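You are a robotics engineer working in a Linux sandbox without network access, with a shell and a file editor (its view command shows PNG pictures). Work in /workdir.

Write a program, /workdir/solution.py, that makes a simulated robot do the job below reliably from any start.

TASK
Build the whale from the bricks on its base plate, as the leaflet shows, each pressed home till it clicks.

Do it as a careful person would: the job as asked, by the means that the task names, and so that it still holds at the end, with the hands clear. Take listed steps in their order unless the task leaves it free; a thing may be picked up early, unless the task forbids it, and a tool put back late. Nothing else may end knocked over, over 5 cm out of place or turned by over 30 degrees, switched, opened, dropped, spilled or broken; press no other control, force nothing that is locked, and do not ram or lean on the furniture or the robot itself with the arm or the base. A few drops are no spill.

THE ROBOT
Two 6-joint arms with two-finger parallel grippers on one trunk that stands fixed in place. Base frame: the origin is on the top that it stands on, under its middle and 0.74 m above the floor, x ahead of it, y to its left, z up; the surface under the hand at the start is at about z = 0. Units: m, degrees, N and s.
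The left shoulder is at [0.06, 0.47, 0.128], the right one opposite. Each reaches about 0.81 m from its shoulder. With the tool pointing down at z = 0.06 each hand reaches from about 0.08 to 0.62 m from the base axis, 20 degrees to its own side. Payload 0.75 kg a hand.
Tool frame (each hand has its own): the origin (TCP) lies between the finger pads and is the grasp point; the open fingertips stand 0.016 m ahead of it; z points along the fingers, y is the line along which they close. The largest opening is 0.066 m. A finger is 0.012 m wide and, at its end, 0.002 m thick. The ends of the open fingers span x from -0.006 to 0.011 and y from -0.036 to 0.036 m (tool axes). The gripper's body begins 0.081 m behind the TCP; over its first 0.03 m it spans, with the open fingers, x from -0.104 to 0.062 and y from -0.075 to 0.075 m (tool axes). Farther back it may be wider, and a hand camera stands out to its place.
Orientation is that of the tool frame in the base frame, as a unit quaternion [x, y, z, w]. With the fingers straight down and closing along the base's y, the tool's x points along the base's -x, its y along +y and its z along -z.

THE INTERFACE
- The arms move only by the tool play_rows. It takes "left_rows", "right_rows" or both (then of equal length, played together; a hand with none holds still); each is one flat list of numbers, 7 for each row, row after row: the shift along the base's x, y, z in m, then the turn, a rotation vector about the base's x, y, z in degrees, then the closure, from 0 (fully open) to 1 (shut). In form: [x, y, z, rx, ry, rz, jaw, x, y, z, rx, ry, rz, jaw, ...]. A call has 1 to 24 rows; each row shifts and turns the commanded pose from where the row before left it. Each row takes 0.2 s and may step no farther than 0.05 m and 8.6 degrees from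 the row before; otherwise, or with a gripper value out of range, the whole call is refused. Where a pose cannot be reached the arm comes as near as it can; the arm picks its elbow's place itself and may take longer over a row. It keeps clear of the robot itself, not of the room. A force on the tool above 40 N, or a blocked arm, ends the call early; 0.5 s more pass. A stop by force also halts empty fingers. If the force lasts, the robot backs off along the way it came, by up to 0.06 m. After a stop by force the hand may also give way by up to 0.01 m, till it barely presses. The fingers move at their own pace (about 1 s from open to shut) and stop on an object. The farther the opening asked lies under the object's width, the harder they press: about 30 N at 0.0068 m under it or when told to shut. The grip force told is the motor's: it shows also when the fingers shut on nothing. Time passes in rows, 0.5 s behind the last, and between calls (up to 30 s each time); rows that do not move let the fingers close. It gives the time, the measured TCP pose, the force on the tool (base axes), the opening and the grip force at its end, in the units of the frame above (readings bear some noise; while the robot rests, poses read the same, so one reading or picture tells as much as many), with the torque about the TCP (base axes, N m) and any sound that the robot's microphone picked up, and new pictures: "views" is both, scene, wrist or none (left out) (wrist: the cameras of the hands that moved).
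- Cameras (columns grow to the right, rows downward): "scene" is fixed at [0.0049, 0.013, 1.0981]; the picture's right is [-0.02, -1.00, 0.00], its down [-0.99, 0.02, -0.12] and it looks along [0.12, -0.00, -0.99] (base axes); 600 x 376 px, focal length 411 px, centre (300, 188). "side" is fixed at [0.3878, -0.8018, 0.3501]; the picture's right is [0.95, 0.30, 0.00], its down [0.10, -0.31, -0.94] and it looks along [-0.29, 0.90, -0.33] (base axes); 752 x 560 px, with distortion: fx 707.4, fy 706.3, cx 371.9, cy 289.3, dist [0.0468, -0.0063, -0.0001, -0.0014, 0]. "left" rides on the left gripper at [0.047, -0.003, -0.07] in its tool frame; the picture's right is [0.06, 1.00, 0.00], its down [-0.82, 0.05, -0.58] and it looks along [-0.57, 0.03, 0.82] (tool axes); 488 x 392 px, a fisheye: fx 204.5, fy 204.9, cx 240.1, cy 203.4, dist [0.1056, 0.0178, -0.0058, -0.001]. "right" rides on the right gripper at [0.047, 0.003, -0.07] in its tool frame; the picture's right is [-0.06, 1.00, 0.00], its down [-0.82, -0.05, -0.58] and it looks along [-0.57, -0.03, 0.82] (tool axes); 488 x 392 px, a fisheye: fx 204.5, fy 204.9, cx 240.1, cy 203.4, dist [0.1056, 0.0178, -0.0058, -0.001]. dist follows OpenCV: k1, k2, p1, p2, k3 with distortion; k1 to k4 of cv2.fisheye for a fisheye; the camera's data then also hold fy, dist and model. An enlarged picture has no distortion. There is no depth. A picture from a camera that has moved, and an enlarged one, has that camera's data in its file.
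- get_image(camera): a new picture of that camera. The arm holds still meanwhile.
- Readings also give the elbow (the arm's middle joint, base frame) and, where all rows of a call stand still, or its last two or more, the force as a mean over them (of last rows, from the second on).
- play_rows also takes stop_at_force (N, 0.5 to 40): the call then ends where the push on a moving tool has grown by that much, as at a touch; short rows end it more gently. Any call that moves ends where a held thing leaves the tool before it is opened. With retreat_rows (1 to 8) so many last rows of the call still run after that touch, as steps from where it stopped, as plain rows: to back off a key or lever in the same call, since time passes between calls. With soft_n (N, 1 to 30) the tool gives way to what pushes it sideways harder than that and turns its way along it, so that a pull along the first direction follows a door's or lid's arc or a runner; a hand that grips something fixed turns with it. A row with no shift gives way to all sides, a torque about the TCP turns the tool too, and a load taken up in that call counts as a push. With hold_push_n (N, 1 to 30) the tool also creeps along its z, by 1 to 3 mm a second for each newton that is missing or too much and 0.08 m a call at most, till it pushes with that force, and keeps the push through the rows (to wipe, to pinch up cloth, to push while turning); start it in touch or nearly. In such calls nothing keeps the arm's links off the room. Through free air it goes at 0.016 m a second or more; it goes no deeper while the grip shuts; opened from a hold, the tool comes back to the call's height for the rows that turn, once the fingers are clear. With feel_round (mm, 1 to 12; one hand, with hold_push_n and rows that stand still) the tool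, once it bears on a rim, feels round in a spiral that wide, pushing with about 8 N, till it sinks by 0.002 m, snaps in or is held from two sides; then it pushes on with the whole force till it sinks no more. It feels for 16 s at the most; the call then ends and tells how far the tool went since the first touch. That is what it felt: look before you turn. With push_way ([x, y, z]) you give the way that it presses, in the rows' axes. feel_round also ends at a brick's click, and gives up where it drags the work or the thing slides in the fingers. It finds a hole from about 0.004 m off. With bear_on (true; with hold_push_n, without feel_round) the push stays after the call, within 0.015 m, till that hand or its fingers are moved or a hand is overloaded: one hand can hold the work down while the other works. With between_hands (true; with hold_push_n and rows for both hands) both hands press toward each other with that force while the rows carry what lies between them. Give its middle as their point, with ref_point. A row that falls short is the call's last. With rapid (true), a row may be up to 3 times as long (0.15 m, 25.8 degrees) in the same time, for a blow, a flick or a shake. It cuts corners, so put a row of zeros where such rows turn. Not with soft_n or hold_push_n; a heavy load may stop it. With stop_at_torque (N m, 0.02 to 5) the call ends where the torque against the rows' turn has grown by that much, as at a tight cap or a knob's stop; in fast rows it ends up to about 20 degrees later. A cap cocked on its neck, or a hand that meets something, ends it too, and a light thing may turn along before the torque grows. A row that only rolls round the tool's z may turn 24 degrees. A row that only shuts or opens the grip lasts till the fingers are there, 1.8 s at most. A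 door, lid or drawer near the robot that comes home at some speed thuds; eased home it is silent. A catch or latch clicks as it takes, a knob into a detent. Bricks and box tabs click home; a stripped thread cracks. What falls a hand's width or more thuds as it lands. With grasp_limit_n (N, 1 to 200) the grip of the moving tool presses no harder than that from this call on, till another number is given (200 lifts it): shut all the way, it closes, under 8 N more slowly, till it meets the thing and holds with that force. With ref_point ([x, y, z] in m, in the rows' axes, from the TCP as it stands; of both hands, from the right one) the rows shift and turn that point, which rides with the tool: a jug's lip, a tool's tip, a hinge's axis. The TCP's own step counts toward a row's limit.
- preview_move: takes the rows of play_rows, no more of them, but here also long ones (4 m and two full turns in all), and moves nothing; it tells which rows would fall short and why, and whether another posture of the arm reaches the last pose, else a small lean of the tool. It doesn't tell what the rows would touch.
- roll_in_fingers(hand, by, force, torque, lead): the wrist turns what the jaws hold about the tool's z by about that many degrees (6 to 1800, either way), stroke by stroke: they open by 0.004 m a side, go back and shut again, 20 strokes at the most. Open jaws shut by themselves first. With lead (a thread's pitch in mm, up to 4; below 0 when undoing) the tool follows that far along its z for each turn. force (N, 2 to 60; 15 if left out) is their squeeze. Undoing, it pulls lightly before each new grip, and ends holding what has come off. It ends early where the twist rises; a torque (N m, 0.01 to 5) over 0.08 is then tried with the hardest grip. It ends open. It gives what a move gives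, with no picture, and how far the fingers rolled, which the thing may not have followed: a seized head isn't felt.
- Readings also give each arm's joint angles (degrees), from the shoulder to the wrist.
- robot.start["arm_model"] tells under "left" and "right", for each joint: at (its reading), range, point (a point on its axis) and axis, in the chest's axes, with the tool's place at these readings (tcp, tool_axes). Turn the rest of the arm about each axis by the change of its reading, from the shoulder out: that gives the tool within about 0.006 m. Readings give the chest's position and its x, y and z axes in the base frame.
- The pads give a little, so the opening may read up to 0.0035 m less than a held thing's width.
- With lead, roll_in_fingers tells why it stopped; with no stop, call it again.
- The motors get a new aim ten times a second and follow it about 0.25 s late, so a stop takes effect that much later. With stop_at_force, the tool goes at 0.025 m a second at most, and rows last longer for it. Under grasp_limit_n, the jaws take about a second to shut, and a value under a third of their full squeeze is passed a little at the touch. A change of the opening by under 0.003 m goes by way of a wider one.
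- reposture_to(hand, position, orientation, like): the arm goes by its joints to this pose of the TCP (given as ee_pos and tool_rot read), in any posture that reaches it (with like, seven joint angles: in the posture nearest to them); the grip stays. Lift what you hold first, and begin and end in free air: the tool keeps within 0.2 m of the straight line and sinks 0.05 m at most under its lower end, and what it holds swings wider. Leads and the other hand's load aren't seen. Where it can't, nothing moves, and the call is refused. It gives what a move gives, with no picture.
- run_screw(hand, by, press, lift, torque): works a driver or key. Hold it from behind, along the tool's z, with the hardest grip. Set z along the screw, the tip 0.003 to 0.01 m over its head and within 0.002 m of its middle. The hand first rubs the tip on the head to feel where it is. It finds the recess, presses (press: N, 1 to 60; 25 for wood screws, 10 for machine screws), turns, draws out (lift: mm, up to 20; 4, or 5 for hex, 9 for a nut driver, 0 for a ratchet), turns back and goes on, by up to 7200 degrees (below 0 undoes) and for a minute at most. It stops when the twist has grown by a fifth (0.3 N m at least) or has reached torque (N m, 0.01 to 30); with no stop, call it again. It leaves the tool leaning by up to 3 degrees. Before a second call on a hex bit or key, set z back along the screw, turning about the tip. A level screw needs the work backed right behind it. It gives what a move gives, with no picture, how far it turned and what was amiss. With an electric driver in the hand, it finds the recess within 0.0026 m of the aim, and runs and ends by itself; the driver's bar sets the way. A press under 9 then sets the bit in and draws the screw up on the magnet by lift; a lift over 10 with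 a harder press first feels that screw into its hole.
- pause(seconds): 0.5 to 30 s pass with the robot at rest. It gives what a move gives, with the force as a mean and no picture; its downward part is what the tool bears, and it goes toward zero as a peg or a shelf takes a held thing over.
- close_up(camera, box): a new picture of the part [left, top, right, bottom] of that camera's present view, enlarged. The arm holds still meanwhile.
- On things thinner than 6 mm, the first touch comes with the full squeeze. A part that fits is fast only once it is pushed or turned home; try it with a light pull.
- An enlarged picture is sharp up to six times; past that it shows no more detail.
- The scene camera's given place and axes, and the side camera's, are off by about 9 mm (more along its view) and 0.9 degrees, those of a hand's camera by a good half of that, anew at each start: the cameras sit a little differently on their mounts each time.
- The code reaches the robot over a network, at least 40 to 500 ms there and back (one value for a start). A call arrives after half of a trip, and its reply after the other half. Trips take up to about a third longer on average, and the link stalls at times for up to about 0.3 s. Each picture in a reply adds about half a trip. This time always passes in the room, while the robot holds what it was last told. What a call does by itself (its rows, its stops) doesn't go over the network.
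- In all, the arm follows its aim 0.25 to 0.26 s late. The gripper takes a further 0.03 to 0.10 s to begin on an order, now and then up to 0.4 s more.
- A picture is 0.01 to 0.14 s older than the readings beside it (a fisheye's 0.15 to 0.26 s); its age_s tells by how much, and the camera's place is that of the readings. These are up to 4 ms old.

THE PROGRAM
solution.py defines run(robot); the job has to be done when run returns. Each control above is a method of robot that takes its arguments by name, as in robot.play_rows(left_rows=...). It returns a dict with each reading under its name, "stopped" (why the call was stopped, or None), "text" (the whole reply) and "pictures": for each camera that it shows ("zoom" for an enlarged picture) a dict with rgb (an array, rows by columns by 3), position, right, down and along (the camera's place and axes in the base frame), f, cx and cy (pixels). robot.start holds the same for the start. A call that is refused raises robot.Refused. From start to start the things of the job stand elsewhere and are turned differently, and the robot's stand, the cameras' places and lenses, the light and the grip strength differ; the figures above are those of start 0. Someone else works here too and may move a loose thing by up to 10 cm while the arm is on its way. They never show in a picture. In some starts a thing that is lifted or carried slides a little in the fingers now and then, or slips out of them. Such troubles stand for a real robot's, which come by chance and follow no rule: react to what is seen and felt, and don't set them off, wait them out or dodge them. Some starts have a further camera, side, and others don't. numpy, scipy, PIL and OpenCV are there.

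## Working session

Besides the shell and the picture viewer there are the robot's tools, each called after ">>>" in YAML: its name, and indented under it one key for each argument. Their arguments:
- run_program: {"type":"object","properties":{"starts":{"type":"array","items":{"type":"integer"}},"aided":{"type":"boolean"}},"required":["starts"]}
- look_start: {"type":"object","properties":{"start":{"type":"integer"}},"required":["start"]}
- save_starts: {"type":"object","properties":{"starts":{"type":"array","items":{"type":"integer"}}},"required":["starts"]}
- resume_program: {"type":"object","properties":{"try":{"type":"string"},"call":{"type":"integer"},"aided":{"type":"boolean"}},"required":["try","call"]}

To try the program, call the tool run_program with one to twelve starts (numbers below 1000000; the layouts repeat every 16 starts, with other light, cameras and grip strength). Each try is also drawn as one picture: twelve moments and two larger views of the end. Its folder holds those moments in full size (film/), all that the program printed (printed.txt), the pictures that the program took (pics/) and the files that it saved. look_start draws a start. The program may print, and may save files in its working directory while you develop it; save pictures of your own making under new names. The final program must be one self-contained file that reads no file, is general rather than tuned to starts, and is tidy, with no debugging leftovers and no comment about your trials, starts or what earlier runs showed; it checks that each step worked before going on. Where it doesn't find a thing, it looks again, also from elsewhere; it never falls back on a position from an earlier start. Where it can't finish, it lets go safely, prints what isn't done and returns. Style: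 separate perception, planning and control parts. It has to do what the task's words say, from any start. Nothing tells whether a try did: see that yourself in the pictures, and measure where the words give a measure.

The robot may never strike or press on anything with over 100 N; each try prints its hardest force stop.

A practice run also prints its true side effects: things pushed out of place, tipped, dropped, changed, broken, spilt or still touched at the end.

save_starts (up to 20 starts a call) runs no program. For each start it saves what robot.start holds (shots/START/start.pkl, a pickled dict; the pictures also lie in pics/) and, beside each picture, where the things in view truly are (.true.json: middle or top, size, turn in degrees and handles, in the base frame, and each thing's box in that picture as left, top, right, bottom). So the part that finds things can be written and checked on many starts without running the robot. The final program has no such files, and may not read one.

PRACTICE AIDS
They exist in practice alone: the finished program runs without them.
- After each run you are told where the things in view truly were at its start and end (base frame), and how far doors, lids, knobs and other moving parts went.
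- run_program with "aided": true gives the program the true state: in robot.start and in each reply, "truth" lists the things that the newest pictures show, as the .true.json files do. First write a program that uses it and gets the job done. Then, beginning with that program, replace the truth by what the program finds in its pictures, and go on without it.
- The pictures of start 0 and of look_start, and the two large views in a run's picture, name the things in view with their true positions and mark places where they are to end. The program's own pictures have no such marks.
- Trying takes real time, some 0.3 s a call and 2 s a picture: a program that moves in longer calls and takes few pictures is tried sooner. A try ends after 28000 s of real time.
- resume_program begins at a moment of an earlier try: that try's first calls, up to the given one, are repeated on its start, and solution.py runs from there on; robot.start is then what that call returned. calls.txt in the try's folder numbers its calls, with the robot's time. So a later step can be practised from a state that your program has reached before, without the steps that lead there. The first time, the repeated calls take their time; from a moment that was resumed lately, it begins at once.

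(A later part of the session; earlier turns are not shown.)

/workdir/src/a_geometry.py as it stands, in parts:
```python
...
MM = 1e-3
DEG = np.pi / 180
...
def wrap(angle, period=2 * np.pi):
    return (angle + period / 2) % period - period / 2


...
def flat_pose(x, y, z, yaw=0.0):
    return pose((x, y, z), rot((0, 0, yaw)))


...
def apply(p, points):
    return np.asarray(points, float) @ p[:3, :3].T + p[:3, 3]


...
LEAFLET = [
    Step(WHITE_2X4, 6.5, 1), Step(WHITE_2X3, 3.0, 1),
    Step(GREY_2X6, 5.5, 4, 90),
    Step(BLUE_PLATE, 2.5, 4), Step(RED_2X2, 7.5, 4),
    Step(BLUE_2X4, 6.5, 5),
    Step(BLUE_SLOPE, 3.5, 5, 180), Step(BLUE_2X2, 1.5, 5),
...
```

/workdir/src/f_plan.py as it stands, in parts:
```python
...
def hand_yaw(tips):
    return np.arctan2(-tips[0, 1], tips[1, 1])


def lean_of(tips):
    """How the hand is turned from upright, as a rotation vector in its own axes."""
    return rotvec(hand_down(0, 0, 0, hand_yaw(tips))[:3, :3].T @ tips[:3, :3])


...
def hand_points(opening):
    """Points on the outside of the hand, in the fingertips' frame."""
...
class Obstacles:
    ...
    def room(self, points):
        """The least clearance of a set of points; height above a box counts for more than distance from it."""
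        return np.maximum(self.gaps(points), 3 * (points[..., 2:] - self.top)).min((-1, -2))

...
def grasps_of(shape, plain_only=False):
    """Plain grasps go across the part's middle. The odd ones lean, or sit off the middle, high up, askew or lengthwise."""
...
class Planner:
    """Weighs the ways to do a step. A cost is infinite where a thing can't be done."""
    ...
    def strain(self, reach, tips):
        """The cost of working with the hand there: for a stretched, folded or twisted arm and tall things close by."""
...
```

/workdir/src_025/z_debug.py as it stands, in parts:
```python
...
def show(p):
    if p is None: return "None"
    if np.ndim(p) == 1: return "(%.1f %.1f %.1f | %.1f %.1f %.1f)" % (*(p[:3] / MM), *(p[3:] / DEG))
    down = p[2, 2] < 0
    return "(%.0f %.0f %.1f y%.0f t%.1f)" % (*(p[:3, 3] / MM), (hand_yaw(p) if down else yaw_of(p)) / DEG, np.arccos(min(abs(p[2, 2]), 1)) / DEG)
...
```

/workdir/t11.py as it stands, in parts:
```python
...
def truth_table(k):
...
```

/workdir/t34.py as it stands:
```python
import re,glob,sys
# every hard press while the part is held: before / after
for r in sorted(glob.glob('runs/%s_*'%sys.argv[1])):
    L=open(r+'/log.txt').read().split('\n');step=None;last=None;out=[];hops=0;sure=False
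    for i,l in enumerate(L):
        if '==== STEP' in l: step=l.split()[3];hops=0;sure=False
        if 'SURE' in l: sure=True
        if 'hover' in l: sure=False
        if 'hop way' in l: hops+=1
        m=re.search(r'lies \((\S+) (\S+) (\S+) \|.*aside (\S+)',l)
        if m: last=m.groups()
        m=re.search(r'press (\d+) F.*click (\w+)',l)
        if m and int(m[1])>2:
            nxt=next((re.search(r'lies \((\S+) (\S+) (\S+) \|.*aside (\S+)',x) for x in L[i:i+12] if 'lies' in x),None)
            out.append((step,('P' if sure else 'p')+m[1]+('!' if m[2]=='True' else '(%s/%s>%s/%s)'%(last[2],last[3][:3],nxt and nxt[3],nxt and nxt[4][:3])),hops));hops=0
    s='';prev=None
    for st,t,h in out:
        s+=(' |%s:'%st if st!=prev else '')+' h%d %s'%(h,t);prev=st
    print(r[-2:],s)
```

```bash
cd /workdir && cp -r src src_029; python3 t34.py 029 2>&1 | cut -c1-220 | tail -20; awk '/STEP 6/,/STEP 7/' runs/029_start69/log.txt | sed 's/  */ /g' | cut -c1-170 | head -90
```

```text
53  |0: h3 p29! |1: h2 p24! |2: h2 p4(3.1/0.0>2.8/0.0) h1 P22! |3: h1 p24! |4: h1 p18! |5: h1 p29! |6: h1 p18(3.5/0.2>0.1/0.6) h0 p33! |7: h1 p18! |8: h1 p18! |9: h3 p18! |10: h1 p18! |11: h1 p18!
58  |0: h3 p29! |1: h2 p24! |2: h1 p4(3.3/0.0>3.0/0.0) h1 P22! |3: h2 p24! |4: h1 p18! |5: h1 p29! |6: h7 p18(4.1/0.7>1.5/0.4) h0 p33! h1 P22! |7: h1 p18(4.2/0.4>0.2/0.3) h0 p33! |8: h2 p18! |9: h1 p18(3.1/0.1>-0.2/0.3) 
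61  |0: h3 p29! |1: h1 p24! |2: h1 p4(3.2/0.1>2.9/0.1) h1 P22! |3: h3 p24! |4: h2 p18! |5: h1 p29! |6: h1 p18(3.2/0.4>0.0/0.2) h0 p33! |7: h1 p18(3.1/0.3>0.2/0.4) h0 p33! |8: h2 p18! |9: h5 p18! |10: h1 p18! |11: h1 p18!
63  |0: h2 p29! |1: h3 p24(4.0/0.1>0.1/0.0) h0 p33! |2: h3 p4(3.3/0.1>2.8/0.1) h1 P22! |3: h1 p24! |4: h1 p18! |5: h2 p29! |6: h1 p18(3.4/0.2>0.6/0.1) h0 p33! |7: h2 p18! |8: h1 p18! |9: h2 p18! |10: h1 p18! |11: h1 p18!
67  |0: h1 p29! |1: h1 p24! |2: h2 p4(3.4/0.0>3.1/0.1) h1 P22! |3: h2 p24! |4: h1 p18! |5: h1 p29! |6: h3 p18(3.9/0.3>1.6/0.1) h0 p33! h1 P22! |7: h3 p18(3.2/0.3>0.4/0.4) h0 p33! |8: h3 p18! |9: h2 p18(4.1/0.3>-0.2/0.2) 
68  |0: h1 p29! |1: h2 p24! |2: h1 p4(3.3/0.2>3.0/0.1) h1 P22! |3: h1 p24! |4: h1 p18! |5: h1 p29! |6: h1 p18! |7: h2 p18(3.3/0.1>0.3/0.1) h0 p33! |8: h1 p18! |9: h1 p18! |10: h1 p18! |11: h2 p18!
69  |0: h1 p29! |1: h1 p24! |2: h2 p4(3.3/0.0>2.8/0.1) h1 P22! |3: h1 p24! |4: h1 p18! |5: h1 p29! |6: h2 p18(3.6/0.0>-0.4/0.4) h0 p33! |7: h1 p18! |8: h1 p18! |9: h4 p18! |10: h1 p18! |11: h1 p18!
71  |0: h3 p29! |1: h1 p24! |2: h1 p4(3.2/0.1>2.9/0.1) h1 P22! |3: h1 p24! |4: h1 p18! |5: h1 p29! |6: h3 p18! |7: h1 p18! |8: h1 p18! |9: h1 p18! |10: h1 p18! |11: h1 p18!
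72  |0: h1 p29! |1: h1 p24! |2: h1 p4(3.0/0.2>2.8/0.1) h1 P22! |3: h2 p24! |4: h2 p18! |5: h1 p29(3.6/0.1>0.1/0.0) h0 p33! |6: h2 p18(3.4/0.0>-0.3/0.3) h0 p33! |7: h1 p18! |8: h1 p18! |9: h2 p18! |10: h1 p18(3.3/0.2>-0.1
79  |0: h1 p29! |1: h1 p24! |2: h1 p4(3.1/0.2>2.9/0.1) h1 P22! |3: h1 p24! |4: h2 p18! |5: h5 p29! |6: h1 p18! |7: h4 p18! |8: h1 p18! |9: h1 p18(3.4/0.2>-0.6/0.6) h0 p33! |10: h1 p18(3.1/0.0>0.1/0.2) h0 p33! |11: h1 p18
80  |0: h3 p29! |1: h2 p24! |2: h2 p4(3.5/0.0>3.1/0.1) h1 P22! |3: h3 p24! |4: h1 p18! |5: h3 p29! |6: h3 p18(3.3/0.2>-0.3/0.3) h0 p33! |7: h2 p18! |8: h1 p18! |9: h2 p18! |10: h1 p18! |11: h1 p18!
81  |0: h2 p29! |1: h2 p24! |2: h1 p4(3.3/0.2>2.9/0.1) h1 P22! |3: h4 p24(3.4/0.3>0.9/0.3) h0 p33(3.4/0.3>0.9/0.3) h1 P26! |4: h1 p18! |5: h1 p29! |6: h4 p18(4.4/0.4>3.7/0.4) h0 p33(4.4/0.4>3.7/0.4) h1 P22! |7: h2 p18(3.
 408 ==== STEP 6 blue sloped brick
 408 travel right (300 -479 200.0 y-0 t0.0)
 414 follow right n19 miss (0.0 -0.4 -3.5 | 0.1 0.5 -0.0) F [-3. -0.3 -1.6]
 414 travel left (264 131 66.4 y11 t0.0)
 419 follow left n17 miss (1.5 0.2 -0.6 | -0.3 0.1 0.2) F [-1.8 3.7 -1.5]
 419 rim (13.5 0.1 0.0 | 0.0 0.0 0.0)
 419 #59 scan
 419 scan [blue sloped brick 1.81 (273 137 7.7 y8 t0.1)]
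 419 plan left open 0.046 centred True direct False
 422 follow left n4 miss (-2.3 1.2 -0.6 | -0.1 0.3 -0.1) F [ 1.3 -1.1 -0.6]
 422 #60 take
 422 take 0.81 (-0.2 0.1 0.6 | -0.2 0.0 -0.0) [ 0.56 0.18 -0.01 -1.51 -2.84 0.24] leeway 218
 425 follow left n5 miss (0.7 -0.4 -0.6 | -0.0 0.0 0.1) F [-0.5 1. -0.1]
 427 grip 30.6 (1.0 -1.3 -0.8 | -0.4 -0.1 0.1)
 428 follow left n3 miss (-0.4 -0.4 0.1 | 0.2 0.3 -0.1) F [1. 0.2 0.4]
 428 #61 held
 428 held 0.79 slid (0.5 0.1 0.5 | -0.3 0.2 -0.1) at [-0.28 0.14 9.42]
 428 put down (136 44 0.0 y-90 t0.0)
 428 travel left (136 44 54.8 y-90 t0.2)
 437 follow left n26 miss (1.0 0.2 0.3 | -0.5 -0.1 0.1) F [ 0.5 2.3 -0.4]
 437 #62 held
 437 held 0.74 slid (-0.3 -0.1 0.5 | 0.3 0.0 0.1) at [-0.55 0.06 9.95]
 437 rim (-4.5 -0.0 0.0 | 0.0 0.0 0.0)
 437 scan []
 440 follow left n7 miss (-0.3 2.9 0.4 | 0.2 -0.2 0.1) F [ 0.5 -3.9 -0.9]
 442 press 2 F [-0.9 0. 6.2] click False
 447 follow left n4 miss (-0.2 -0.1 1.4 | -0.0 0.0 -0.3) F [ 0.2 -3.6 -0.1]
 447 travel left (178 188 66.4 y-130 t0.0)
 450 follow left n12 miss (-1.2 0.7 -3.1 | 0.1 -0.2 -0.3) F [ 1.2 -3.4 1.6]
 450 rim (1.5 0.0 0.0 | 0.0 0.0 0.0)
 450 #63 scan
 450 scan [blue sloped brick 1.53 (170 186 -1.9 y50 t1.4)]
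 450 plan left open 0.046 centred True direct False
 454 follow left n5 miss (0.9 -0.2 1.1 | -0.2 -0.2 0.1) F [ 0.9 -1.8 -0.9]
 454 #64 take
 454 take 0.77 (0.8 0.4 1.7 | -0.0 -0.1 -0.0) [ 0.56 0.17 0.02 -1.54 -2.83 0.28] leeway 128
 457 follow left n5 miss (-0.0 -0.5 1.0 | 0.1 -0.1 -0.0) F [ 0.5 -1.4 -2.7]
 458 grip 30.7 (-0.0 -0.8 1.1 | 0.0 -0.1 -0.0)
 460 follow left n3 miss (0.2 -0.7 -0.9 | 0.0 -0.0 0.0) F [-0.1 3.5 -0.6]
 460 #65 held
 460 held 0.69 slid (0.5 0.2 0.2 | -0.2 0.0 -0.3) at [-0.15 0.16 7.33]
 460 put down (304 8 8.0 y-120 t0.0)
 460 travel left (304 8 52.7 y60 t0.3)
 471 follow left n34 miss (-0.1 -0.8 1.7 | -0.5 -0.2 -0.1) F [-2.4 6.9 -1.5]
 471 #66 held
 471 held 0.56 slid (0.0 -0.0 0.2 | -0.0 1.0 -0.1) at [-0.12 0.14 7.48]
 471 rim (2.5 0.0 0.0 | 0.0 0.0 0.0)
 471 scan []
 474 follow left n6 miss (-0.1 1.8 -0.5 | 0.1 0.1 -0.0) F [ 0.7 -1.8 0.1]
 476 press 2 F [-2.8 4.9 3.8] click False
 481 follow left n4 miss (0.5 -1.4 4.0 | -0.6 -0.2 0.1) F [-1. 0.9 -1.5]
 481 travel left (300 479 200.0 y-0 t0.0)
 488 follow left n24 miss (1.7 1.3 -2.3 | 0.5 -0.5 0.0) F [-3. -1.1 -3. ]
 488 travel right (136 41 66.4 y90 t0.0)
 496 follow right n25 miss (-0.4 1.4 0.8 | 0.2 -0.2 0.1) F [-0.6 -2.7 1.2]
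 496 rim (-3.0 -0.0 0.0 | 0.0 0.0 0.0)
 496 #67 scan
 496 scan [~blue sloped brick 1.60 (91 -36 -0.3 y1 t0.0)]
 496 travel right (304 6 66.4 y60 t0.0)
 500 follow right n10 miss (-1.4 0.6 0.8 | 0.2 -0.1 0.2) F [0.7 1.6 1. ]
 500 rim (3.0 0.0 0.0 | 0.0 0.0 0.0)
 500 #68 scan
 500 scan [blue sloped brick 1.59 (307 1 6.6 y-120 t1.6), light blue round brick 1.70 (344 46 7.6 y89 t0.9)]
 500 plan right open 0.046 centred True direct True
 504 follow right n4 miss (0.9 -1.2 -0.7 | -0.0 0.0 -0.1) F [-1.6 -2.7 -1. ]
 504 #69 take
 504 take 0.72 (-0.1 -0.5 0.9 | 0.2 0.2 -0.2) [-2.95 -0.58 0.38 5.28 -0.03 -1.31] leeway 392
 507 follow right n5 miss (0.2 -0.2 1.2 | 0.1 0.2 -0.0) F [ 1.3 1.2 -0.3]
 509 grip 30.5 (0.9 0.7 0.9 | 0.3 -0.0 0.1)
 510 follow right n3 miss (-0.2 0.0 1.4 | -0.1 0.0 -0.2) F [-0.5 -0.6 -1.3]
 510 #70 held
 510 held 0.71 slid (0.4 0.2 -0.2 | -0.8 0.9 -0.1) at [-0.66 0.15 7.09]
 510 travel right (370 -140 84.5 y56 t1.2)
 514 follow right n10 miss (-2.1 0.3 -1.5 | -0.2 0.3 0.3) F [ 0.3 -0.3 -0.9]
 514 #71 held
 514 held 0.64 slid (0.1 0.0 0.1 | -0.2 0.9 -0.2) at [-0.57 0.15 7.22]
 514 hover 0.63 False (0.0 -0.3 0.1 | 0.0 -0.1 -0.1) [-2.94 -0.6 0.4 5.27 -0.03 -1.32]
 514 lies (-0.4 1.8 38.7 | -0.0 -0.7 -0.0) aside 1.80
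 519 follow right n7 miss (0.9 -0.7 -0.8 | -0.1 0.0 0.0) F [ 0.8 -1.1 0. ]
 519 #72 held
 519 held 0.54 slid (0.1 0.0 -0.2 | 0.1 -0.1 0.1) at [-0.51 0.18 6.99]
 519 base 0.56 moved (0.1 -0.1 0.1 | 0.0 0.1 -0.0)
 519 lies (3.5 -1.4 8.6 | 0.2 -0.4 -0.1) aside 3.77
 522 hop way [ 0. 0.57 0. -0.28 -1.15 0.04] left [ 0.01 -0.08 0.15 -0.21 -0.3 0.04] F [-2.3 -3.1 4.7]
 522 #73 held
 522 held 0.56 slid (-0.0 -0.1 -0.2 | 0.1 -0.6 -0.1) at [-0.51 0.11 6.74]
 522 base 0.55 moved (0.9 0.1 0.2 | 0.0 -0.1 -0.1)
 522 lies (1.4 -0.5 4.3 | 0.4 0.4 0.2) aside 1.53
 525 hop way [ 0. 0.38 0. -0.11 -0.5 0.28] left [ 0. -0.22 -0.02 -0.15 -0.04 0.36] F [-0.9 -1.5 2.3]
 525 #74 held
```

View /workdir/runs/029_start69/film.png

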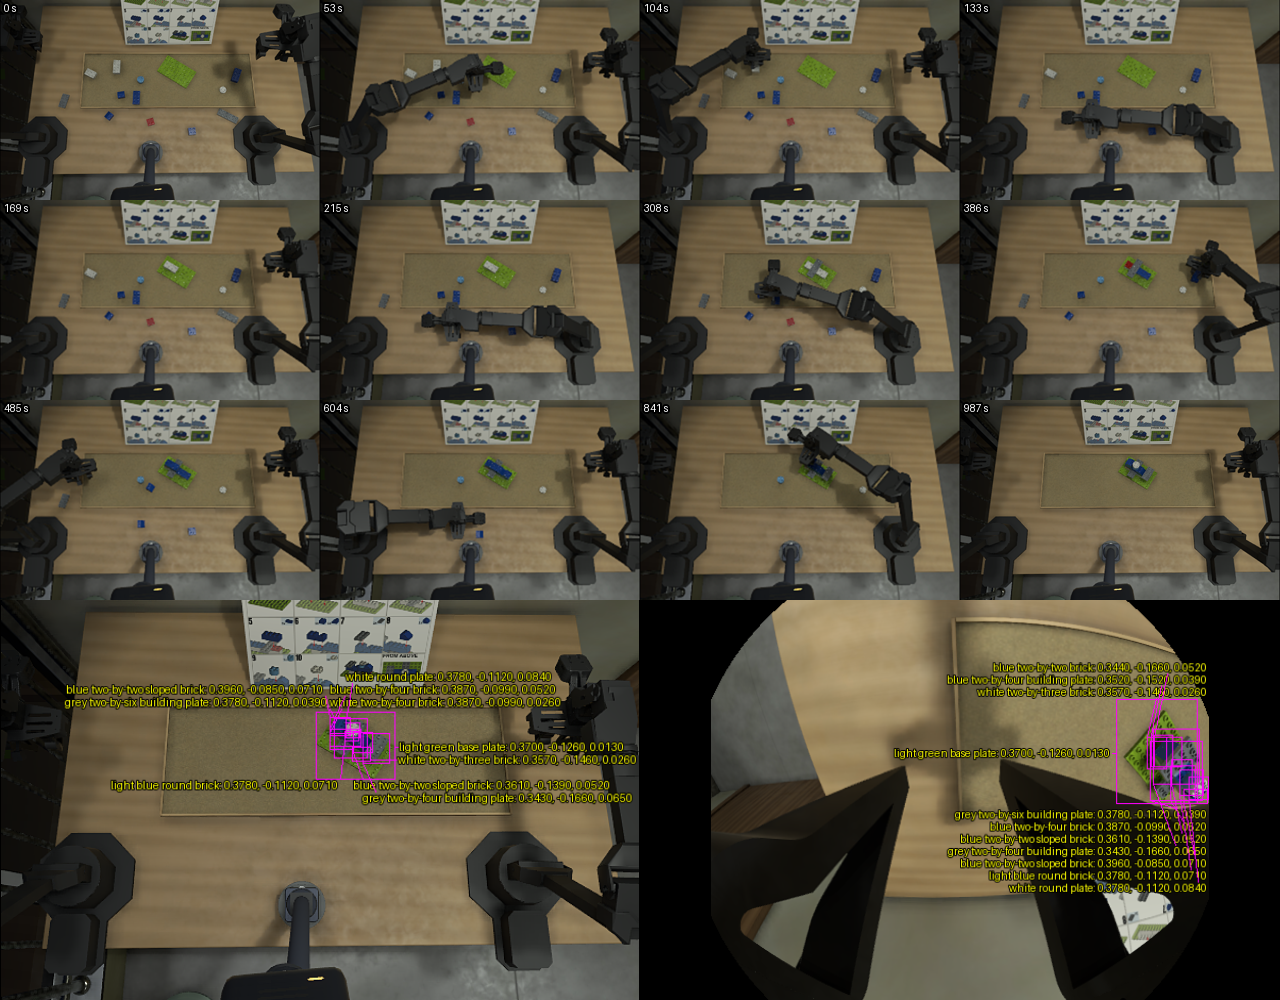

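```bash
cd /workdir && awk '/STEP 9/,/STEP 10/' runs/029_start69/log.txt | sed 's/  */ /g' | cut -c1-170 | grep -v "rim\|#[0-9]" | head -70; cat src/g_arm.py
```

```text
 658 ==== STEP 9 blue sloped brick
 658 travel right (91 -36 66.4 y1 t20.0)
 664 follow right n15 miss (0.7 0.8 -1.0 | 0.1 0.1 -0.1) F [-2.1 -6.5 -1.2]
 664 scan [blue sloped brick 1.67 (95 -39 -1.2 y-89 t0.5)]
 664 plan right open 0.046 centred False direct False
 664 travel right (95 -39 67.8 y91 t20.0)
 671 follow right n19 miss (-0.8 -3.3 -1.6 | -0.1 -0.3 -0.0) F [-0.5 3.1 1. ]
 673 follow right n5 miss (-1.7 -0.8 0.4 | 0.1 0.0 -0.1) F [1.4 0.6 0. ]
 673 take 0.68 (-2.9 3.2 -0.1 | 0.7 -0.1 -0.6) [-2.92 -0.58 0.35 5.25 -0.04 -1.23] leeway 221
 675 follow right n5 miss (1.1 -0.6 -17.7 | -0.2 0.0 -0.4) F [0.8 0.3 2.7]
 675 SETBACK the fingers don't get down beside the blue sloped brick
 678 follow right n5 miss (0.9 1.3 -0.2 | -0.0 -0.1 -0.2) F [-0.3 -1.6 -1.4]
 680 scan [blue sloped brick 1.68 (92 -36 -1.6 y-90 t0.8)]
 680 travel right (92 -36 66.4 y0 t20.0)
 687 follow right n19 miss (-1.2 -1.5 1.4 | -0.3 0.4 -0.3) F [1.1 4.1 0.7]
 687 scan [blue sloped brick 1.68 (95 -39 -1.6 y-90 t0.3)]
 687 plan right open 0.046 centred False direct False
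 687 travel right (95 -39 65.2 y90 t20.0)
 694 follow right n19 miss (1.4 0.4 -1.2 | 0.2 0.1 0.2) F [0.8 0. 0. ]
 696 follow right n5 miss (0.2 -0.5 0.2 | 0.0 -0.1 0.1) F [0.6 1.5 0.4]
 696 take 0.67 (-3.0 3.3 0.4 | 0.7 -0.0 -0.5) [-2.92 -0.56 0.3 5.25 0.01 -1.02] leeway 221
 698 follow right n5 miss (0.8 0.4 -18.5 | -0.2 -0.0 -0.4) F [ 0.7 -4.5 1.1]
 698 SETBACK the fingers don't get down beside the blue sloped brick
 701 follow right n5 miss (-0.2 -2.5 -3.0 | -0.6 0.1 0.2) F [ 0.8 -1.3 -0.1]
 702 scan [blue sloped brick 1.73 (91 -36 -1.6 y-90 t0.7)]
 702 travel right (91 -36 66.4 y0 t20.0)
 709 follow right n18 miss (0.2 -2.0 1.7 | 0.1 0.7 -0.2) F [1.6 5.5 0.1]
 709 scan [blue sloped brick 1.69 (95 -39 -1.2 y-89 t0.5)]
 709 plan right open 0.046 centred False direct False
 709 travel right (95 -39 64.8 y91 t20.0)
 715 follow right n19 miss (2.0 -1.3 -2.6 | 0.1 0.1 -0.0) F [0.1 2.6 0.2]
 718 follow right n5 miss (2.1 0.1 1.1 | 0.2 -0.4 -0.3) F [-0.6 -0.6 0. ]
 718 take 0.64 (-2.8 3.5 -0.0 | 0.6 -0.0 -0.5) [-2.92 -0.54 0.26 5.24 0.05 -0.98] leeway 221
 720 follow right n5 miss (-0.9 -1.3 -15.0 | -0.1 0.3 -0.6) F [2.1 0.5 3.5]
 720 SETBACK the fingers don't get down beside the blue sloped brick
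 723 follow right n5 miss (-0.0 2.9 0.2 | 0.3 0.1 0.1) F [ 0.3 -4.4 -1.5]
 724 scan [blue sloped brick 1.72 (92 -35 -1.8 y-90 t0.9)]
 724 travel right (92 -35 66.4 y0 t20.0)
 730 follow right n19 miss (-0.4 -0.2 0.2 | 0.1 0.2 -0.3) F [-0.7 -1.6 -0.5]
 730 scan [blue sloped brick 1.64 (95 -39 -1.5 y-89 t0.3)]
 730 plan right open 0.046 centred False direct False
 730 travel right (95 -39 66.2 y91 t20.0)
 737 follow right n19 miss (1.4 -1.6 -1.9 | -0.2 0.2 0.1) F [0.8 2.6 0. ]
 739 follow right n5 miss (0.1 0.5 -0.1 | 0.1 -0.2 -0.0) F [0. 0.1 0.7]
 739 take 0.68 (-2.7 3.4 0.4 | 0.6 -0.0 -0.6) [-2.91 -0.53 0.23 5.24 0.09 -0.95] leeway 221
 741 follow right n5 miss (1.3 2.4 -16.7 | 0.6 -0.2 -0.1) F [ 0.6 -6.8 1. ]
 741 SETBACK the fingers don't get down beside the blue sloped brick
 744 follow right n5 miss (0.2 -2.2 -3.0 | -0.6 0.3 0.0) F [ 0.5 -2. -1.4]
 746 scan [blue sloped brick 1.72 (91 -35 -1.4 y-90 t0.7)]
 746 travel right (300 -479 200.0 y-0 t0.0)
 754 follow right n23 miss (2.2 -2.2 0.3 | 0.0 -0.2 -0.1) F [ 0.7 -0.5 -2.3]
 754 travel left (91 -35 66.4 y-45 t0.0)
 761 follow left n26 miss (0.9 -1.5 -0.6 | -0.1 0.3 0.4) F [-1. 3.5 -1. ]
 761 scan [blue sloped brick 1.44 (92 -42 -3.0 y-90 t1.4)]
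 761 drag part [48.3 12.94 0. ]
 761 travel left (92 -34 66.4 y-60 t0.0)
 768 follow left n6 miss (-1.7 1.2 -0.4 | 0.3 -0.0 -0.3) F [ 0. 0.4 -0.4]
 770 follow left n5 miss (-1.1 0.5 0.2 | 0.1 -0.1 0.3) F [-1.4 0.6 0.6]
 770 take 0.65 (-1.5 0.7 0.0 | -0.3 0.6 -0.0) [ 0.56 0.23 -0.09 -1.53 -2.85 0.19] leeway 344
 774 follow left n3 miss (1.8 -1.3 0.8 | -0.3 -0.2 -0.0) F [ 0.3 -0.2 -0.1]
 776 hop way [ 0. 0.84 0. -0.5 -0.78 0.13] left [-0.02 -0. 0.13 0.15 -0.19 -0.24] F [0.5 4.6 4.7]
 780 drag miss (3.5 0.9 0.1 | -0.1 -0.2 0.3) [ 0.3 -7.8 0.5]
 783 follow left n3 miss (-0.6 -0.5 2.3 | -0.2 0.1 -0.1) F [ 1.1 -0.5 -0.5]
 783 travel left (139 -20 66.4 y-60 t0.0)
 785 follow left n4 miss (1.3 1.9 0.3 | 0.3 -0.1 0.5) F [ 0.3 -3.2 -0.9]
 785 scan [blue sloped brick 1.51 (137 -28 -1.5 y-89 t0.7)]
 785 plan left open 0.046 centred True direct False
 785 travel left (137 -28 66.3 y-89 t0.0)
 788 follow left n8 miss (0.2 0.9 -1.8 | 0.2 -0.2 -0.1) F [ 0.4 -1.2 -0.3]
 791 follow left n5 miss (0.8 1.1 -1.8 | 0.1 -0.1 0.0) F [0.2 1.2 0.6]


# =============================================================================
# Control: one arm
# =============================================================================

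class Setback(Exception):
    """Something did not go as planned."""


class Ear:
    """Follows the sounds of the bricks: a click as one goes home, a pop as one comes off."""

    def __init__(self):
        self.clicked = False

    def listen(self, reply):
        for line in reply["text"].splitlines():
            if line.startswith("heard") and ("click" in line or "pop" in line):
                self.clicked = line.rfind("click") > line.rfind("pop")
            if "heard" in line: log(line)  #DBG


class Arm:
    """Moves the fingertips of one arm, allowing for the joints' offsets, friction and softness."""

    PLAY = np.array([0.28, 0.65, 0.35, 0.12, 0.15, 0.3]) * DEG
    FINEST = np.array([0.02, 0.04, 0.04, 0.04, 0.04, 0.1]) * DEG
    STIFFNESS = np.array([43, 265, 227, 10, 37, 10.4])
    SAG = np.array([0, 1.85, 1.8, 0, 0, 0]) * DEG
    SHOULDER, SHOULDER_AND_WRIST = 1, [1, 3, 4, 5]
    ROW_SHIFT, ROW_TURN, MOST_ROWS = 0.048, 8.4 * DEG, 24

    def __init__(self, robot, side, ear):
        self.robot, self.side, self.ear = robot, side, ear
        self.chain = Chain(robot.start, side)
        self.reach = Reach(self.chain)
        self.calibration = Calibration(self.chain)
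        self.lens = Picture(robot.start["pictures"][side])
        self.told_mount = inverse(self.chain.forward(self.chain.home)[0]) @ self.lens.frame
        self.mount = self.told_mount
        self.load = self.held = None
        self.pressing = self.stopped = False
        self._read(robot.start)
        self.aim = self.joints
        self.set_opening(self.opening)

    # --- state ---------------------------------------------------------------

    def _read(self, reply):
        tcp = pose(reply[self.side + "_ee_pos"], Rotation.from_quat(reply[self.side + "_tool_rot"]).as_matrix())
        guess = np.array(reply[self.side + "_joint angles"])[Chain.JOINTS] * DEG
        self.joints = self.chain.solve(tcp @ TCP_TO_TIPS, guess)[0]
        self.opening, self.clock = reply[self.side + "_grip_width"], reply["clock"]
        self.ear.listen(reply)
        self.force = np.array(reply[self.side + "_force"])  #DBG
        STATE["clock"] = reply["clock"]  #DBG

    def tips_at(self, joints):
        return self.chain.forward(joints + self.calibration.offsets)[0]

    @property
    def tips(self):
        return self.tips_at(self.joints)

    @property
    def camera(self):
        return self.tips @ self.mount

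    @property
    def grips_a_part(self):
        return self.closure == 1 and abs(self.opening - 2 * PITCH) < 5 * MM

    def outline(self):
        """Points round the hand and the part in it, in the fingertips' frame."""
        points = hand_points(max(self.opening, (1 - self.closure) * OPEN_WIDTH))
        if self.load is None:
            return points
        return np.r_[points, apply(self.held, np.r_[ring_round(self.load.shape), self.load.shape.corners])]

    def joints_for(self, tips, near):
        offsets = self.calibration.offsets
        return self.chain.solve(tips, near + offsets)[0] - offsets

    def trimmed(self, tips, near):
        """Joint angles that give the place and heading of `tips` by shoulder and wrist alone.

        These joints are the easiest to move by a fraction of a millimetre; the hand leans a little for it.
        """
        joints, free = near.copy(), np.ix_([0, 1, 2, 5], self.SHOULDER_AND_WRIST)
        for _ in range(2):
            now, jacobian = self.chain.forward(joints + self.calibration.offsets)
            joints[self.SHOULDER_AND_WRIST] += np.linalg.solve(jacobian[free], difference(tips, now)[[0, 1, 2, 5]])
        return joints

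    # --- rows ----------------------------------------------------------------

    def _aims(self, path):
        """The motors' aims along a path of joint angles: a turning joint is led by the play that friction leaves."""
        aims, last, lead, idle = [], self.joints, np.zeros(6), np.zeros(6)
        for joints in path:
            turning = np.abs(joints - last) > self.FINEST
            idle = np.where(turning, 0, idle + 1)
            lead = np.where(turning, np.sign(joints - last) * self.PLAY, lead * (idle < 2))
            last = np.where(turning, joints, last)
            aims.append(joints + lead)
        return aims

    def _command(self, aim):
        """The pose to command for an aim: shoulder and elbow sag in proportion to their levers."""
        return self.chain.forward(aim + self.SAG * self.chain.forward(aim)[1][2])[0] @ inverse(TCP_TO_TIPS)

    def _play(self, aims, pressing=False):
        """Play one row for each aim. In free air, a part of the miss that is left corrects the aim as it is known."""
        places = [self._command(aim) for aim in [self.aim] + aims]
        rows = []
        for here, there in zip(places, places[1:]):
            step = difference(there, here)
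            count = 1 + int(max(np.linalg.norm(step[:3]) / self.ROW_SHIFT, np.linalg.norm(step[3:]) / self.ROW_TURN))
            rows += [[*(step[:3] / count), *(step[3:] / count / DEG), self.closure]] * count
        before = (self.joints, self.aim)  #DBG
        self.pressing = False
        for batch in np.array_split(rows, 1 + (len(rows) - 1) // self.MOST_ROWS):
            reply = self.robot.play_rows(**{self.side + "_rows": batch.ravel().tolist()})
            self._read(reply)
            self.aim, self.stopped = self.joints, bool(reply["stopped"])
            if self.stopped:
                raise Setback("the %s arm was stopped: %s" % (self.side, reply["stopped"]))
        self.pressing = pressing
        self.aim = aims[-1] if pressing else self.joints + np.clip(0.4 * (aims[-1] - self.joints), -self.PLAY, self.PLAY)
        STATE["moves"].append((self.side, STATE["clock"], before, np.array(aims), self.joints, pressing, self.force))  #DBG
        if self.load is not None and not self.grips_a_part:
            log("opening", self.opening)  #DBG
            raise Setback("the %s slipped out of the fingers" % self.load.name)

    # --- in free air ---------------------------------------------------------

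    def follow(self, places, step=0.04):
        """Carry the fingertips through the poses, by straight pieces."""
        path, here = [self.joints], self.tips
        for there in places:
            change = difference(there, here)
            count = 1 + int(max(np.linalg.norm(change[:3]) / step, np.linalg.norm(change[3:]) / (7.5 * DEG)))
            for k in range(1, count + 1):
                path.append(self.joints_for(nudged(here, change * k / count), path[-1]))
            here = there
        self._play(self._aims(path[1:] + [path[-1]] * 2))
        log("  follow %s n%d miss %s F %s" % (self.side, len(path), show(difference(here, self.tips)), self.force))  #DBG

    def rise(self, height):
        self.follow([raised(self.tips, height)], 12 * MM)

    def settle(self, tips, slack):
        """Make up what the fingertips miss of that pose, till their height is within the slack. False if held up."""
        held_up = 0
        for attempt in range(6):
            miss = difference(self.tips, tips)
            held_up = held_up + 1 if miss[2] > 2.5 * MM else 0
            close = np.linalg.norm(miss[:2]) < 2 * MM and abs(miss[2]) < slack + 0.15 * MM * attempt
            if close or held_up == 2 or miss[2] > 6 * MM or attempt == 5:
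                return not held_up
            self._play(self._aims([self.trimmed(tips, self.joints)] * 3))
            log("  trim miss %s" % show(difference(tips, self.tips)))  #DBG

    def set_opening(self, opening):
        """The fingers go to this opening with the next move."""
        self.closure = float(np.clip(1 - opening / OPEN_WIDTH, 0, 1))

    def grip(self, opening):
        self.set_opening(opening)
        self._play([self.joints])

    # --- in touch ------------------------------------------------------------

    def _give(self, force):
        """How far past their places the joints have to be aimed for the fingertips to push down with that force."""
        jacobian = self.chain.forward(self.joints + self.calibration.offsets)[1]
        return -force * jacobian[2] / self.STIFFNESS * (0, 1, 1, 0, 0, 0)

    def hop(self, tips, force, lift=3 * MM):
        """Lift clear by the shoulder, shift by the wrist, and come down at `tips` with a light force."""
        goal = self.trimmed(tips, self.joints)
        clear, over = self.joints.copy(), self.trimmed(raised(tips, lift), goal)[self.SHOULDER]
        clear[self.SHOULDER] = min(clear[self.SHOULDER], over)
        above = goal.copy()
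        above[self.SHOULDER] = clear[self.SHOULDER]
        aims = self._aims([clear] * (1 + self.pressing) + [above] * 3 + [(above + goal) / 2, goal])
        self._play(aims + [aims[-1] + self._give(force)], pressing=True)
        log("  hop way", (goal - clear) / DEG, "left", (goal - self.joints) / DEG, "F", self.force)  #DBG

    def press(self, force, travel):
        """Push straight down with that force, on a thing that may give way by `travel`."""
        aim = self.trimmed(raised(self.tips, -travel), self.joints) + self._give(force)
        aim[self.SHOULDER] += self.PLAY[self.SHOULDER]
        self._play(list(np.linspace(self.aim, aim, 7)[1:]) + [aim], pressing=True)
        log("  press %.0f F" % force, self.force, "click", self.ear.clicked)  #DBG

    def drag(self, shift, force):
        """Slide the fingertips along the table while they push down with that force."""
        start, path = self.tips, [self.joints]
        for share in np.linspace(0, 1, 2 + int(np.linalg.norm(shift) / (4 * MM)))[1:]:
            path.append(self.joints_for(pose(share * shift) @ start, path[-1]))
        self._play([aim + self._give(force) for aim in self._aims(path[1:] + path[-1:])], pressing=True)
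        log("  drag miss", show(difference(pose(shift) @ start, self.tips)), self.force)  #DBG

    def relax(self):
        if self.pressing:
            self._play(list(np.linspace(self.aim, self.joints, 4)[1:]))

    # --- the hand's camera ---------------------------------------------------

    def look(self, points=None):
        """An enlarged picture of the given points (base frame), or of all that is under the hand."""
        middle, half = self.lens.size * (0.5, 0.36), 122
        if points is not None:
            pixels = self.lens.project(apply(inverse(self.camera), points))
            low, high = np.maximum(pixels.min(0) - 6, 0), np.minimum(pixels.max(0) + 6, self.lens.size)
            half = np.clip((high - low).max() / 2, 42, half)
            middle = np.clip((low + high) / 2, half + 16, self.lens.size - half - 16)
        reply = self.robot.close_up(camera=self.side, box=[int(v) for v in np.r_[middle - half, middle + half]])
        self.ear.listen(reply)
        picture = Picture(reply["pictures"]["zoom"])
        self.joints = self.chain.solve(picture.frame @ inverse(self.told_mount), self.joints)[0]
        picture.frame = self.camera
        return picture

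    def covers(self, margin=0.7 * MM):
        """What the robot itself hides from the hand's camera: its fingers, the part between them and its mast."""
        back = inverse(self.mount)
        covers = [(Fingers(self.opening), back, margin)]
        if self.load is not None:
            covers.append((self.load.body, back @ self.held, margin))
        if np.linalg.norm(self.tips[:2, 3]) < 0.22:
            covers.append((MAST, inverse(self.camera), 4 * MM))
        return covers

    def learn_from(self, fit, track=None, floor=None):
        """Correct the joints' offsets by a look at a flat thing; returns that thing's pose in the base frame."""
        self.calibration.add(object() if track is None else track, self.joints, self.mount @ fit.pose, floor)
        return self.camera @ fit.pose

    def find_own_fingers(self):
        """Measure where the camera sits on the hand; returns the score of the match."""
        pictures = []
        for opening in (60 * MM, 30 * MM):
            self.grip(opening)
            span = apply(self.tips, [(0, -0.045, 0), (0, 0.045, 0), (0, 0, -0.02)])
            pictures.append((self.look(span), self.opening))
        place, score = find_fingertips(pictures, inverse(self.told_mount))
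        shot("fingers", pictures[0][0], (Fingers(pictures[0][1]), Fit(place, score)))  #DBG
        log("fingers %.2f" % score, show(difference(inverse(place), self.told_mount)))  #DBG
        return inverse(place), score
```

```bash
cd /workdir && export OMP_NUM_THREADS=1; cat > t42.py <<'E'
from dev import *
import t11
tb,R=t11.truth_table(5);P=Planner(tb,R)
place=flat_pose(.092,-.036,0,-90*DEG)
for g in grasps_of(LEAFLET[9].kind.shape):
    t=place@g.tips
    print(show(t),g.oddities,'lean',(lean_of(t)/DEG).round(),'room %.1f'%(P.tall.room(apply(t,hand_points(.046)))/MM),'strain',[round(float(P.strain(r,t)),2) for r in R]) if abs(wrap(hand_yaw(t)-90*DEG))<.1 or abs(wrap(hand_yaw(t)))<.1 else None
E
python3 t42.py; cat src/a_geometry.py
```

```text
(92 -36 8.2 y90 t0.0) 0 lean [0. 0. 0.] room -11.8 strain [inf, inf]
(92 -36 8.9 y90 t20.0) 2 lean [  0. -20.  -0.] room 8.7 strain [inf, 0.76]
(92 -36 8.9 y90 t20.0) 2 lean [-0. 20. -0.] room -14.8 strain [inf, inf]
(92 -29 15.2 y90 t0.0) 1 lean [0. 0. 0.] room -0.2 strain [inf, inf]
(92 -29 15.9 y90 t20.0) 3 lean [  0. -20.  -0.] room 5.1 strain [inf, 1.04]
(92 -29 15.9 y90 t20.0) 3 lean [-0. 20. -0.] room -8.8 strain [inf, inf]
(92 -36 2.8 y-0 t0.0) 2 lean [0. 0. 0.] room -1.4 strain [inf, inf]
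(92 -36 3.5 y-0 t20.0) 4 lean [  0. -20.  -0.] room -29.9 strain [inf, inf]
(92 -36 3.5 y-0 t20.0) 4 lean [-0. 20. -0.] room 29.2 strain [0.15, 0.15]
import copy
import itertools

import cv2
import numpy as np
from scipy.spatial.transform import Rotation

# =============================================================================
# Geometry: poses are 4x4 matrices, lengths are metres, angles are radians
# =============================================================================

MM = 1e-3
DEG = np.pi / 180


def unit(v):
    v = np.asarray(v, float)
    return v / np.maximum(np.linalg.norm(v, axis=-1, keepdims=True), 1e-12)


def wrap(angle, period=2 * np.pi):
    return (angle + period / 2) % period - period / 2


def rot(vector):
    return cv2.Rodrigues(np.asarray(vector, float))[0]


def rotvec(matrix):
    return Rotation.from_matrix(matrix).as_rotvec()


def pose(position=(0, 0, 0), rotation=None):
    out = np.eye(4)
    out[:3, 3] = position
    if rotation is not None:
        out[:3, :3] = rotation
    return out


def flat_pose(x, y, z, yaw=0.0):
    return pose((x, y, z), rot((0, 0, yaw)))


def inverse(p):
    return pose(-p[:3, :3].T @ p[:3, 3], p[:3, :3].T)


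def apply(p, points):
    return np.asarray(points, float) @ p[:3, :3].T + p[:3, 3]


def yaw_of(p):
    return np.arctan2(p[1, 0], p[0, 0])


def tilt_of(p):
    return np.arccos(np.clip(p[2, 2], -1, 1))


def nudged(p, step):
    """The pose shifted by step[:3] and turned about its own origin by step[3:] (outer axes)."""
    return pose(p[:3, 3] + step[:3], rot(step[3:]) @ p[:3, :3])


def difference(a, b):
    """The step that nudges pose b onto pose a."""
    return np.r_[a[:3, 3] - b[:3, 3], rotvec(a[:3, :3] @ b[:3, :3].T)]


def alike(a, b, distance, turn=3 * DEG):
    """Whether two poses agree in their place on the table and in their heading."""
    step = difference(a, b)
    return np.linalg.norm(step[:2]) < distance and abs(step[5]) < turn


# =============================================================================
# The parts
# =============================================================================

PITCH = 16 * MM
BRICK_H = 19.2 * MM
PLATE_H = 6.4 * MM
STUD_H = 4.2 * MM
STUD_R = 4.8 * MM
HOLE_R = 2.9 * MM
SLOPE_LIP = 7.0 * MM
SEAM = 0.25 * MM


class Shape:
    """A part's form. Origin: middle of its foot; x: its length; a slope falls towards +x."""

    def __init__(self, columns, rows, height, form="box"):
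        self.columns, self.rows, self.height, self.form = columns, rows, height, form
        self.half = np.array([columns, rows]) * PITCH / 2 - SEAM
        self.symmetry = 2 * np.pi if form == "slope" else np.pi / 2 if columns == rows else np.pi
        self.studs = PITCH * np.array([(i - (columns - 1) / 2, j - (rows - 1) / 2)
                                       for i in range(1 if form == "slope" else columns)
                                       for j in range(rows)])
        a, b = self.half
        if form == "round":
            angles = np.arange(24) * np.pi / 12
            ring = a * np.c_[np.cos(angles), np.sin(angles)]
            self.outline = ring
            self.corners = np.r_[np.c_[ring, np.zeros(24)], np.c_[ring, np.full(24, height)]]
            self.planes = np.r_[np.c_[ring / a, np.zeros(24), np.full(24, a)],
                                [[0, 0, 1, height], [0, 0, -1, 0]]]
            self.lines = []
            return
        section = [(-a, 0), (a, 0), (a, height), (-a, height)]
        if form == "slope":
            section[2:3] = [(a, SLOPE_LIP), (0, height)]
        n = len(section)
        self.outline = np.array([(-a, -b), (a, -b), (a, b), (-a, b)])
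        self.corners = np.array([(x, y, z) for y in (-b, b) for x, z in section])
        planes, self.lines = [], []
        for k in range(n):
            p, q = self.corners[k], self.corners[(k + 1) % n]
            normal = unit((q[2] - p[2], 0, p[0] - q[0]))
            planes.append(np.r_[normal, normal @ p])
            across = np.array([0, 2 * b, 0])
            self.lines += [(p, q, k, n), (p + across, q + across, k, n + 1), (p, p + across, k, (k - 1) % n)]
        self.planes = np.array(planes + [(0, -1, 0, b), (0, 1, 0, b)])

    def edges(self, eye, spacing):
        """Points on the edges that face the eye, their tangents and their kind (0 body, 1 hole, 2 stud)."""
        points, tangents, kinds = [], [], []

        def add(p, t, kind):
            points.append(p)
            tangents.append(np.broadcast_to(t, p.shape))
            kinds.append(np.full(len(p), kind))

        facing = self.planes[:, :3] @ eye > self.planes[:, 3]
        for p, q, one, other in self.lines:
            if facing[one] or facing[other]:
                count = max(2, int(np.linalg.norm(q - p) / spacing))
                add(p + ((np.arange(count) + 0.5) / count)[:, None] * (q - p), unit(q - p), 0)
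        if self.form == "round":
            radial, along = circle(int(2 * np.pi * self.half[0] / spacing))
            near = radial @ eye > self.half[0]
            for level, seen in ((self.height, near | facing[-2]), (0, near | facing[-1])):
                add(radial[seen] * self.half[0] + (0, 0, level), along[seen], 0)
        if eye[2] > self.height + STUD_H:
            radial, along = circle(max(10, int(2 * np.pi * HOLE_R / spacing)))
            centres = np.c_[self.studs, np.full(len(self.studs), self.height)]
            near = (unit((eye - centres) * (1, 1, 0)) @ radial.T).ravel()
            centres = np.repeat(centres, len(radial), 0)
            radial, along = (np.tile(v, (len(self.studs), 1)) for v in (radial, along))
            add(centres + radial * HOLE_R + (0, 0, STUD_H), along, 1)
            add((centres + radial * STUD_R)[near > 0.1], along[near > 0.1], 2)
            add((centres + radial * (STUD_R - 0.1 * MM) + (0, 0, STUD_H - 0.4 * MM))[near < -0.1],
                along[near < -0.1], 2)
        return np.concatenate(points), np.concatenate(tangents), np.concatenate(kinds)

    def hides(self, eye, points, margin=-0.2 * MM):
        """Which of the points this part, grown by the margin, hides from the eye."""
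        hidden = convex_hides(self.planes, eye, points, margin)
        top = self.height + STUD_H + margin
        low = np.flatnonzero(~hidden & (points[:, 2] < top - 0.3 * MM))
        if len(low) and eye[2] > top:
            p = points[low]
            slant = (eye - p)[:, :2] / (eye[2] - p[:, 2:])
            start = p[:, :2] + slant * np.maximum(self.height - p[:, 2:], 0)
            run = p[:, :2] + slant * (top - p[:, 2:]) - start
            offset = self.studs[None] - start[:, None]
            share = np.clip((offset * run[:, None]).sum(2) / ((run ** 2).sum(1)[:, None] + 1e-12), 0, 1)
            gap = ((offset - share[..., None] * run[:, None]) ** 2).sum(2)
            hidden[low] = gap.min(1) < (STUD_R + margin) ** 2
        return hidden


def circle(count):
    angles = (np.arange(count) + 0.5) * 2 * np.pi / count
    c, s, zero = np.cos(angles), np.sin(angles), np.zeros(count)
    return np.c_[c, s, zero], np.c_[-s, c, zero]


def ring_round(shape, margin=0.0, spacing=6 * MM):
    """Points round the foot of a part, at a margin from it."""
    if shape.form == "round":
        return circle(int(2 * np.pi * shape.half[0] / spacing))[0] * (shape.half[0] + margin)
    corners = np.c_[shape.outline + margin * np.sign(shape.outline), np.zeros(4)]
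    return np.concatenate([np.linspace(p, q, int(np.linalg.norm(q - p) / spacing), endpoint=False)
                           for p, q in zip(corners, np.roll(corners, 1, 0))])


def convex_hides(planes, eye, points, margin):
    """Which sight lines from the points to the eye cross the solid planes[:, :3] @ p <= planes[:, 3]."""
    room = planes[:, 3] + margin - points @ planes[:, :3].T
    rate = (eye - points) @ planes[:, :3].T
    share = room / np.where(np.abs(rate) < 1e-12, 1e-12, rate)
    enter = np.where(rate < 0, share, 0).max(1)
    leave = np.where(rate >= 0, share, 1).min(1)
    return np.maximum(enter, 0) < np.minimum(leave, 1)


class Body:
    """Parts that are fixed to each other: a list of (shape, pose in the body's frame)."""

    def __init__(self, members):
        self.members = list(members)

    def hides(self, eye, points, margin=-0.2 * MM):
        hidden = np.zeros(len(points), bool)
        for shape, place in self.members:
            back = inverse(place)
            hidden[~hidden] = shape.hides(apply(back, eye), apply(back, points[~hidden]), margin)
        return hidden

    def edges(self, eye, spacing):
        found = []
        for shape, place in self.members:
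            p, t, kind = shape.edges(apply(inverse(place), eye), spacing)
            found.append((apply(place, p), t @ place[:3, :3].T, kind))
        points, tangents, kinds = (np.concatenate(x) for x in zip(*found))
        seen = ~self.hides(eye, points + unit(eye - points) * 0.1 * MM)
        return points[seen], tangents[seen], kinds[seen]

    def contains(self, points):
        return np.any([(apply(inverse(place), points) @ shape.planes[:, :3].T < shape.planes[:, 3]).all(1)
                       for shape, place in self.members], 0)

    def corners(self):
        return np.concatenate([apply(place, shape.corners) for shape, place in self.members])

    def studs(self):
        """The feet of all studs, covered or not."""
        return np.concatenate([apply(place, np.c_[shape.studs, np.full(len(shape.studs), shape.height)])
                               for shape, place in self.members])


def single(shape):
    return Body([(shape, np.eye(4))])


# The lower end of the robot's camera mast, as a pile of cylinders in the base frame.
MAST = Body((Shape(size, size, top, "round"), pose((x, 0, 0))) for x, size, top in ((0, 6, 0.065), (-0.006, 4, 0.15)))


class Board:
    """The building board: a shallow tray with a rim. Origin: middle of its foot; x: its length."""

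    HALF = np.array([400 * MM, 135 * MM])
    FLOOR, RIM_TOP, RIM_WIDTH = 8 * MM, 14 * MM, 5 * MM
    SIGNS = np.array([(-1, -1), (1, -1), (1, 1), (-1, 1)])

    def corners(self):
        return np.c_[self.SIGNS * self.HALF, np.full(4, self.RIM_TOP)]

    def edges(self, eye, spacing):
        points, tangents = [], []
        for inset, level, facing in ((0, self.RIM_TOP, 0), (self.RIM_WIDTH, self.RIM_TOP, 0),
                                     (0, 0.0, 1), (self.RIM_WIDTH, self.FLOOR, -1)):
            ring = np.c_[self.SIGNS * (self.HALF - inset), np.full(4, level)]
            for p, q in zip(ring, np.roll(ring, 1, 0)):
                if facing == 0 or (eye[2] < 0.6 and facing * np.cross(q - p, eye - p)[2] > 0):
                    points.append(np.linspace(p, q, int(np.linalg.norm(q - p) / spacing)))
                    tangents.append(np.broadcast_to(unit(q - p), points[-1].shape))
        points = np.concatenate(points)
        return points, np.concatenate(tangents), np.zeros(len(points), int)


class Kind:
    """A sort of part."""

    def __init__(self, colour, name, shape):
        self.colour, self.name, self.shape, self.body = colour, colour + " " + name, shape, single(shape)
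        self.hue = "white" if colour == "grey" else colour


BASE_PLATE = Kind("green", "base plate", Shape(10, 6, PLATE_H))
WHITE_2X3 = Kind("white", "2x3 brick", Shape(3, 2, BRICK_H))
WHITE_2X4 = Kind("white", "2x4 brick", Shape(4, 2, BRICK_H))
GREY_2X6 = Kind("grey", "2x6 plate", Shape(6, 2, PLATE_H))
GREY_2X4 = Kind("grey", "2x4 plate", Shape(4, 2, PLATE_H))
WHITE_ROUND = Kind("white", "round plate", Shape(2, 2, PLATE_H, "round"))
RED_2X2 = Kind("red", "2x2 plate", Shape(2, 2, PLATE_H))
BLUE_PLATE = Kind("blue", "2x4 plate", Shape(4, 2, PLATE_H))
BLUE_2X4 = Kind("blue", "2x4 brick", Shape(4, 2, BRICK_H))
BLUE_2X2 = Kind("blue", "2x2 brick", Shape(2, 2, BRICK_H))
BLUE_SLOPE = Kind("blue", "sloped brick", Shape(2, 2, BRICK_H, "slope"))
BLUE_ROUND = Kind("light blue", "round brick", Shape(2, 2, BRICK_H, "round"))


class Step:
    """A part and its seat on the base plate: its middle's column, the plates' heights under it, its turn."""

    def __init__(self, kind, column, level, turn=0):
        self.kind = kind
        self.seat = flat_pose((column - 4.5) * PITCH, 0, level * PLATE_H, turn * DEG)


# The whale in the leaflet's order. Every part is centred across the base plate; the tail is at column 1.
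LEAFLET = [
    Step(WHITE_2X4, 6.5, 1), Step(WHITE_2X3, 3.0, 1),
    Step(GREY_2X6, 5.5, 4, 90),
    Step(BLUE_PLATE, 2.5, 4), Step(RED_2X2, 7.5, 4),
    Step(BLUE_2X4, 6.5, 5),
    Step(BLUE_SLOPE, 3.5, 5, 180), Step(BLUE_2X2, 1.5, 5),
    Step(GREY_2X4, 1.5, 8, 90),
    Step(BLUE_SLOPE, 7.5, 8),
    Step(BLUE_ROUND, 5.5, 8),
    Step(WHITE_ROUND, 5.5, 11),
]
LOOSE_KINDS = list(dict.fromkeys(step.kind for step in LEAFLET))
```

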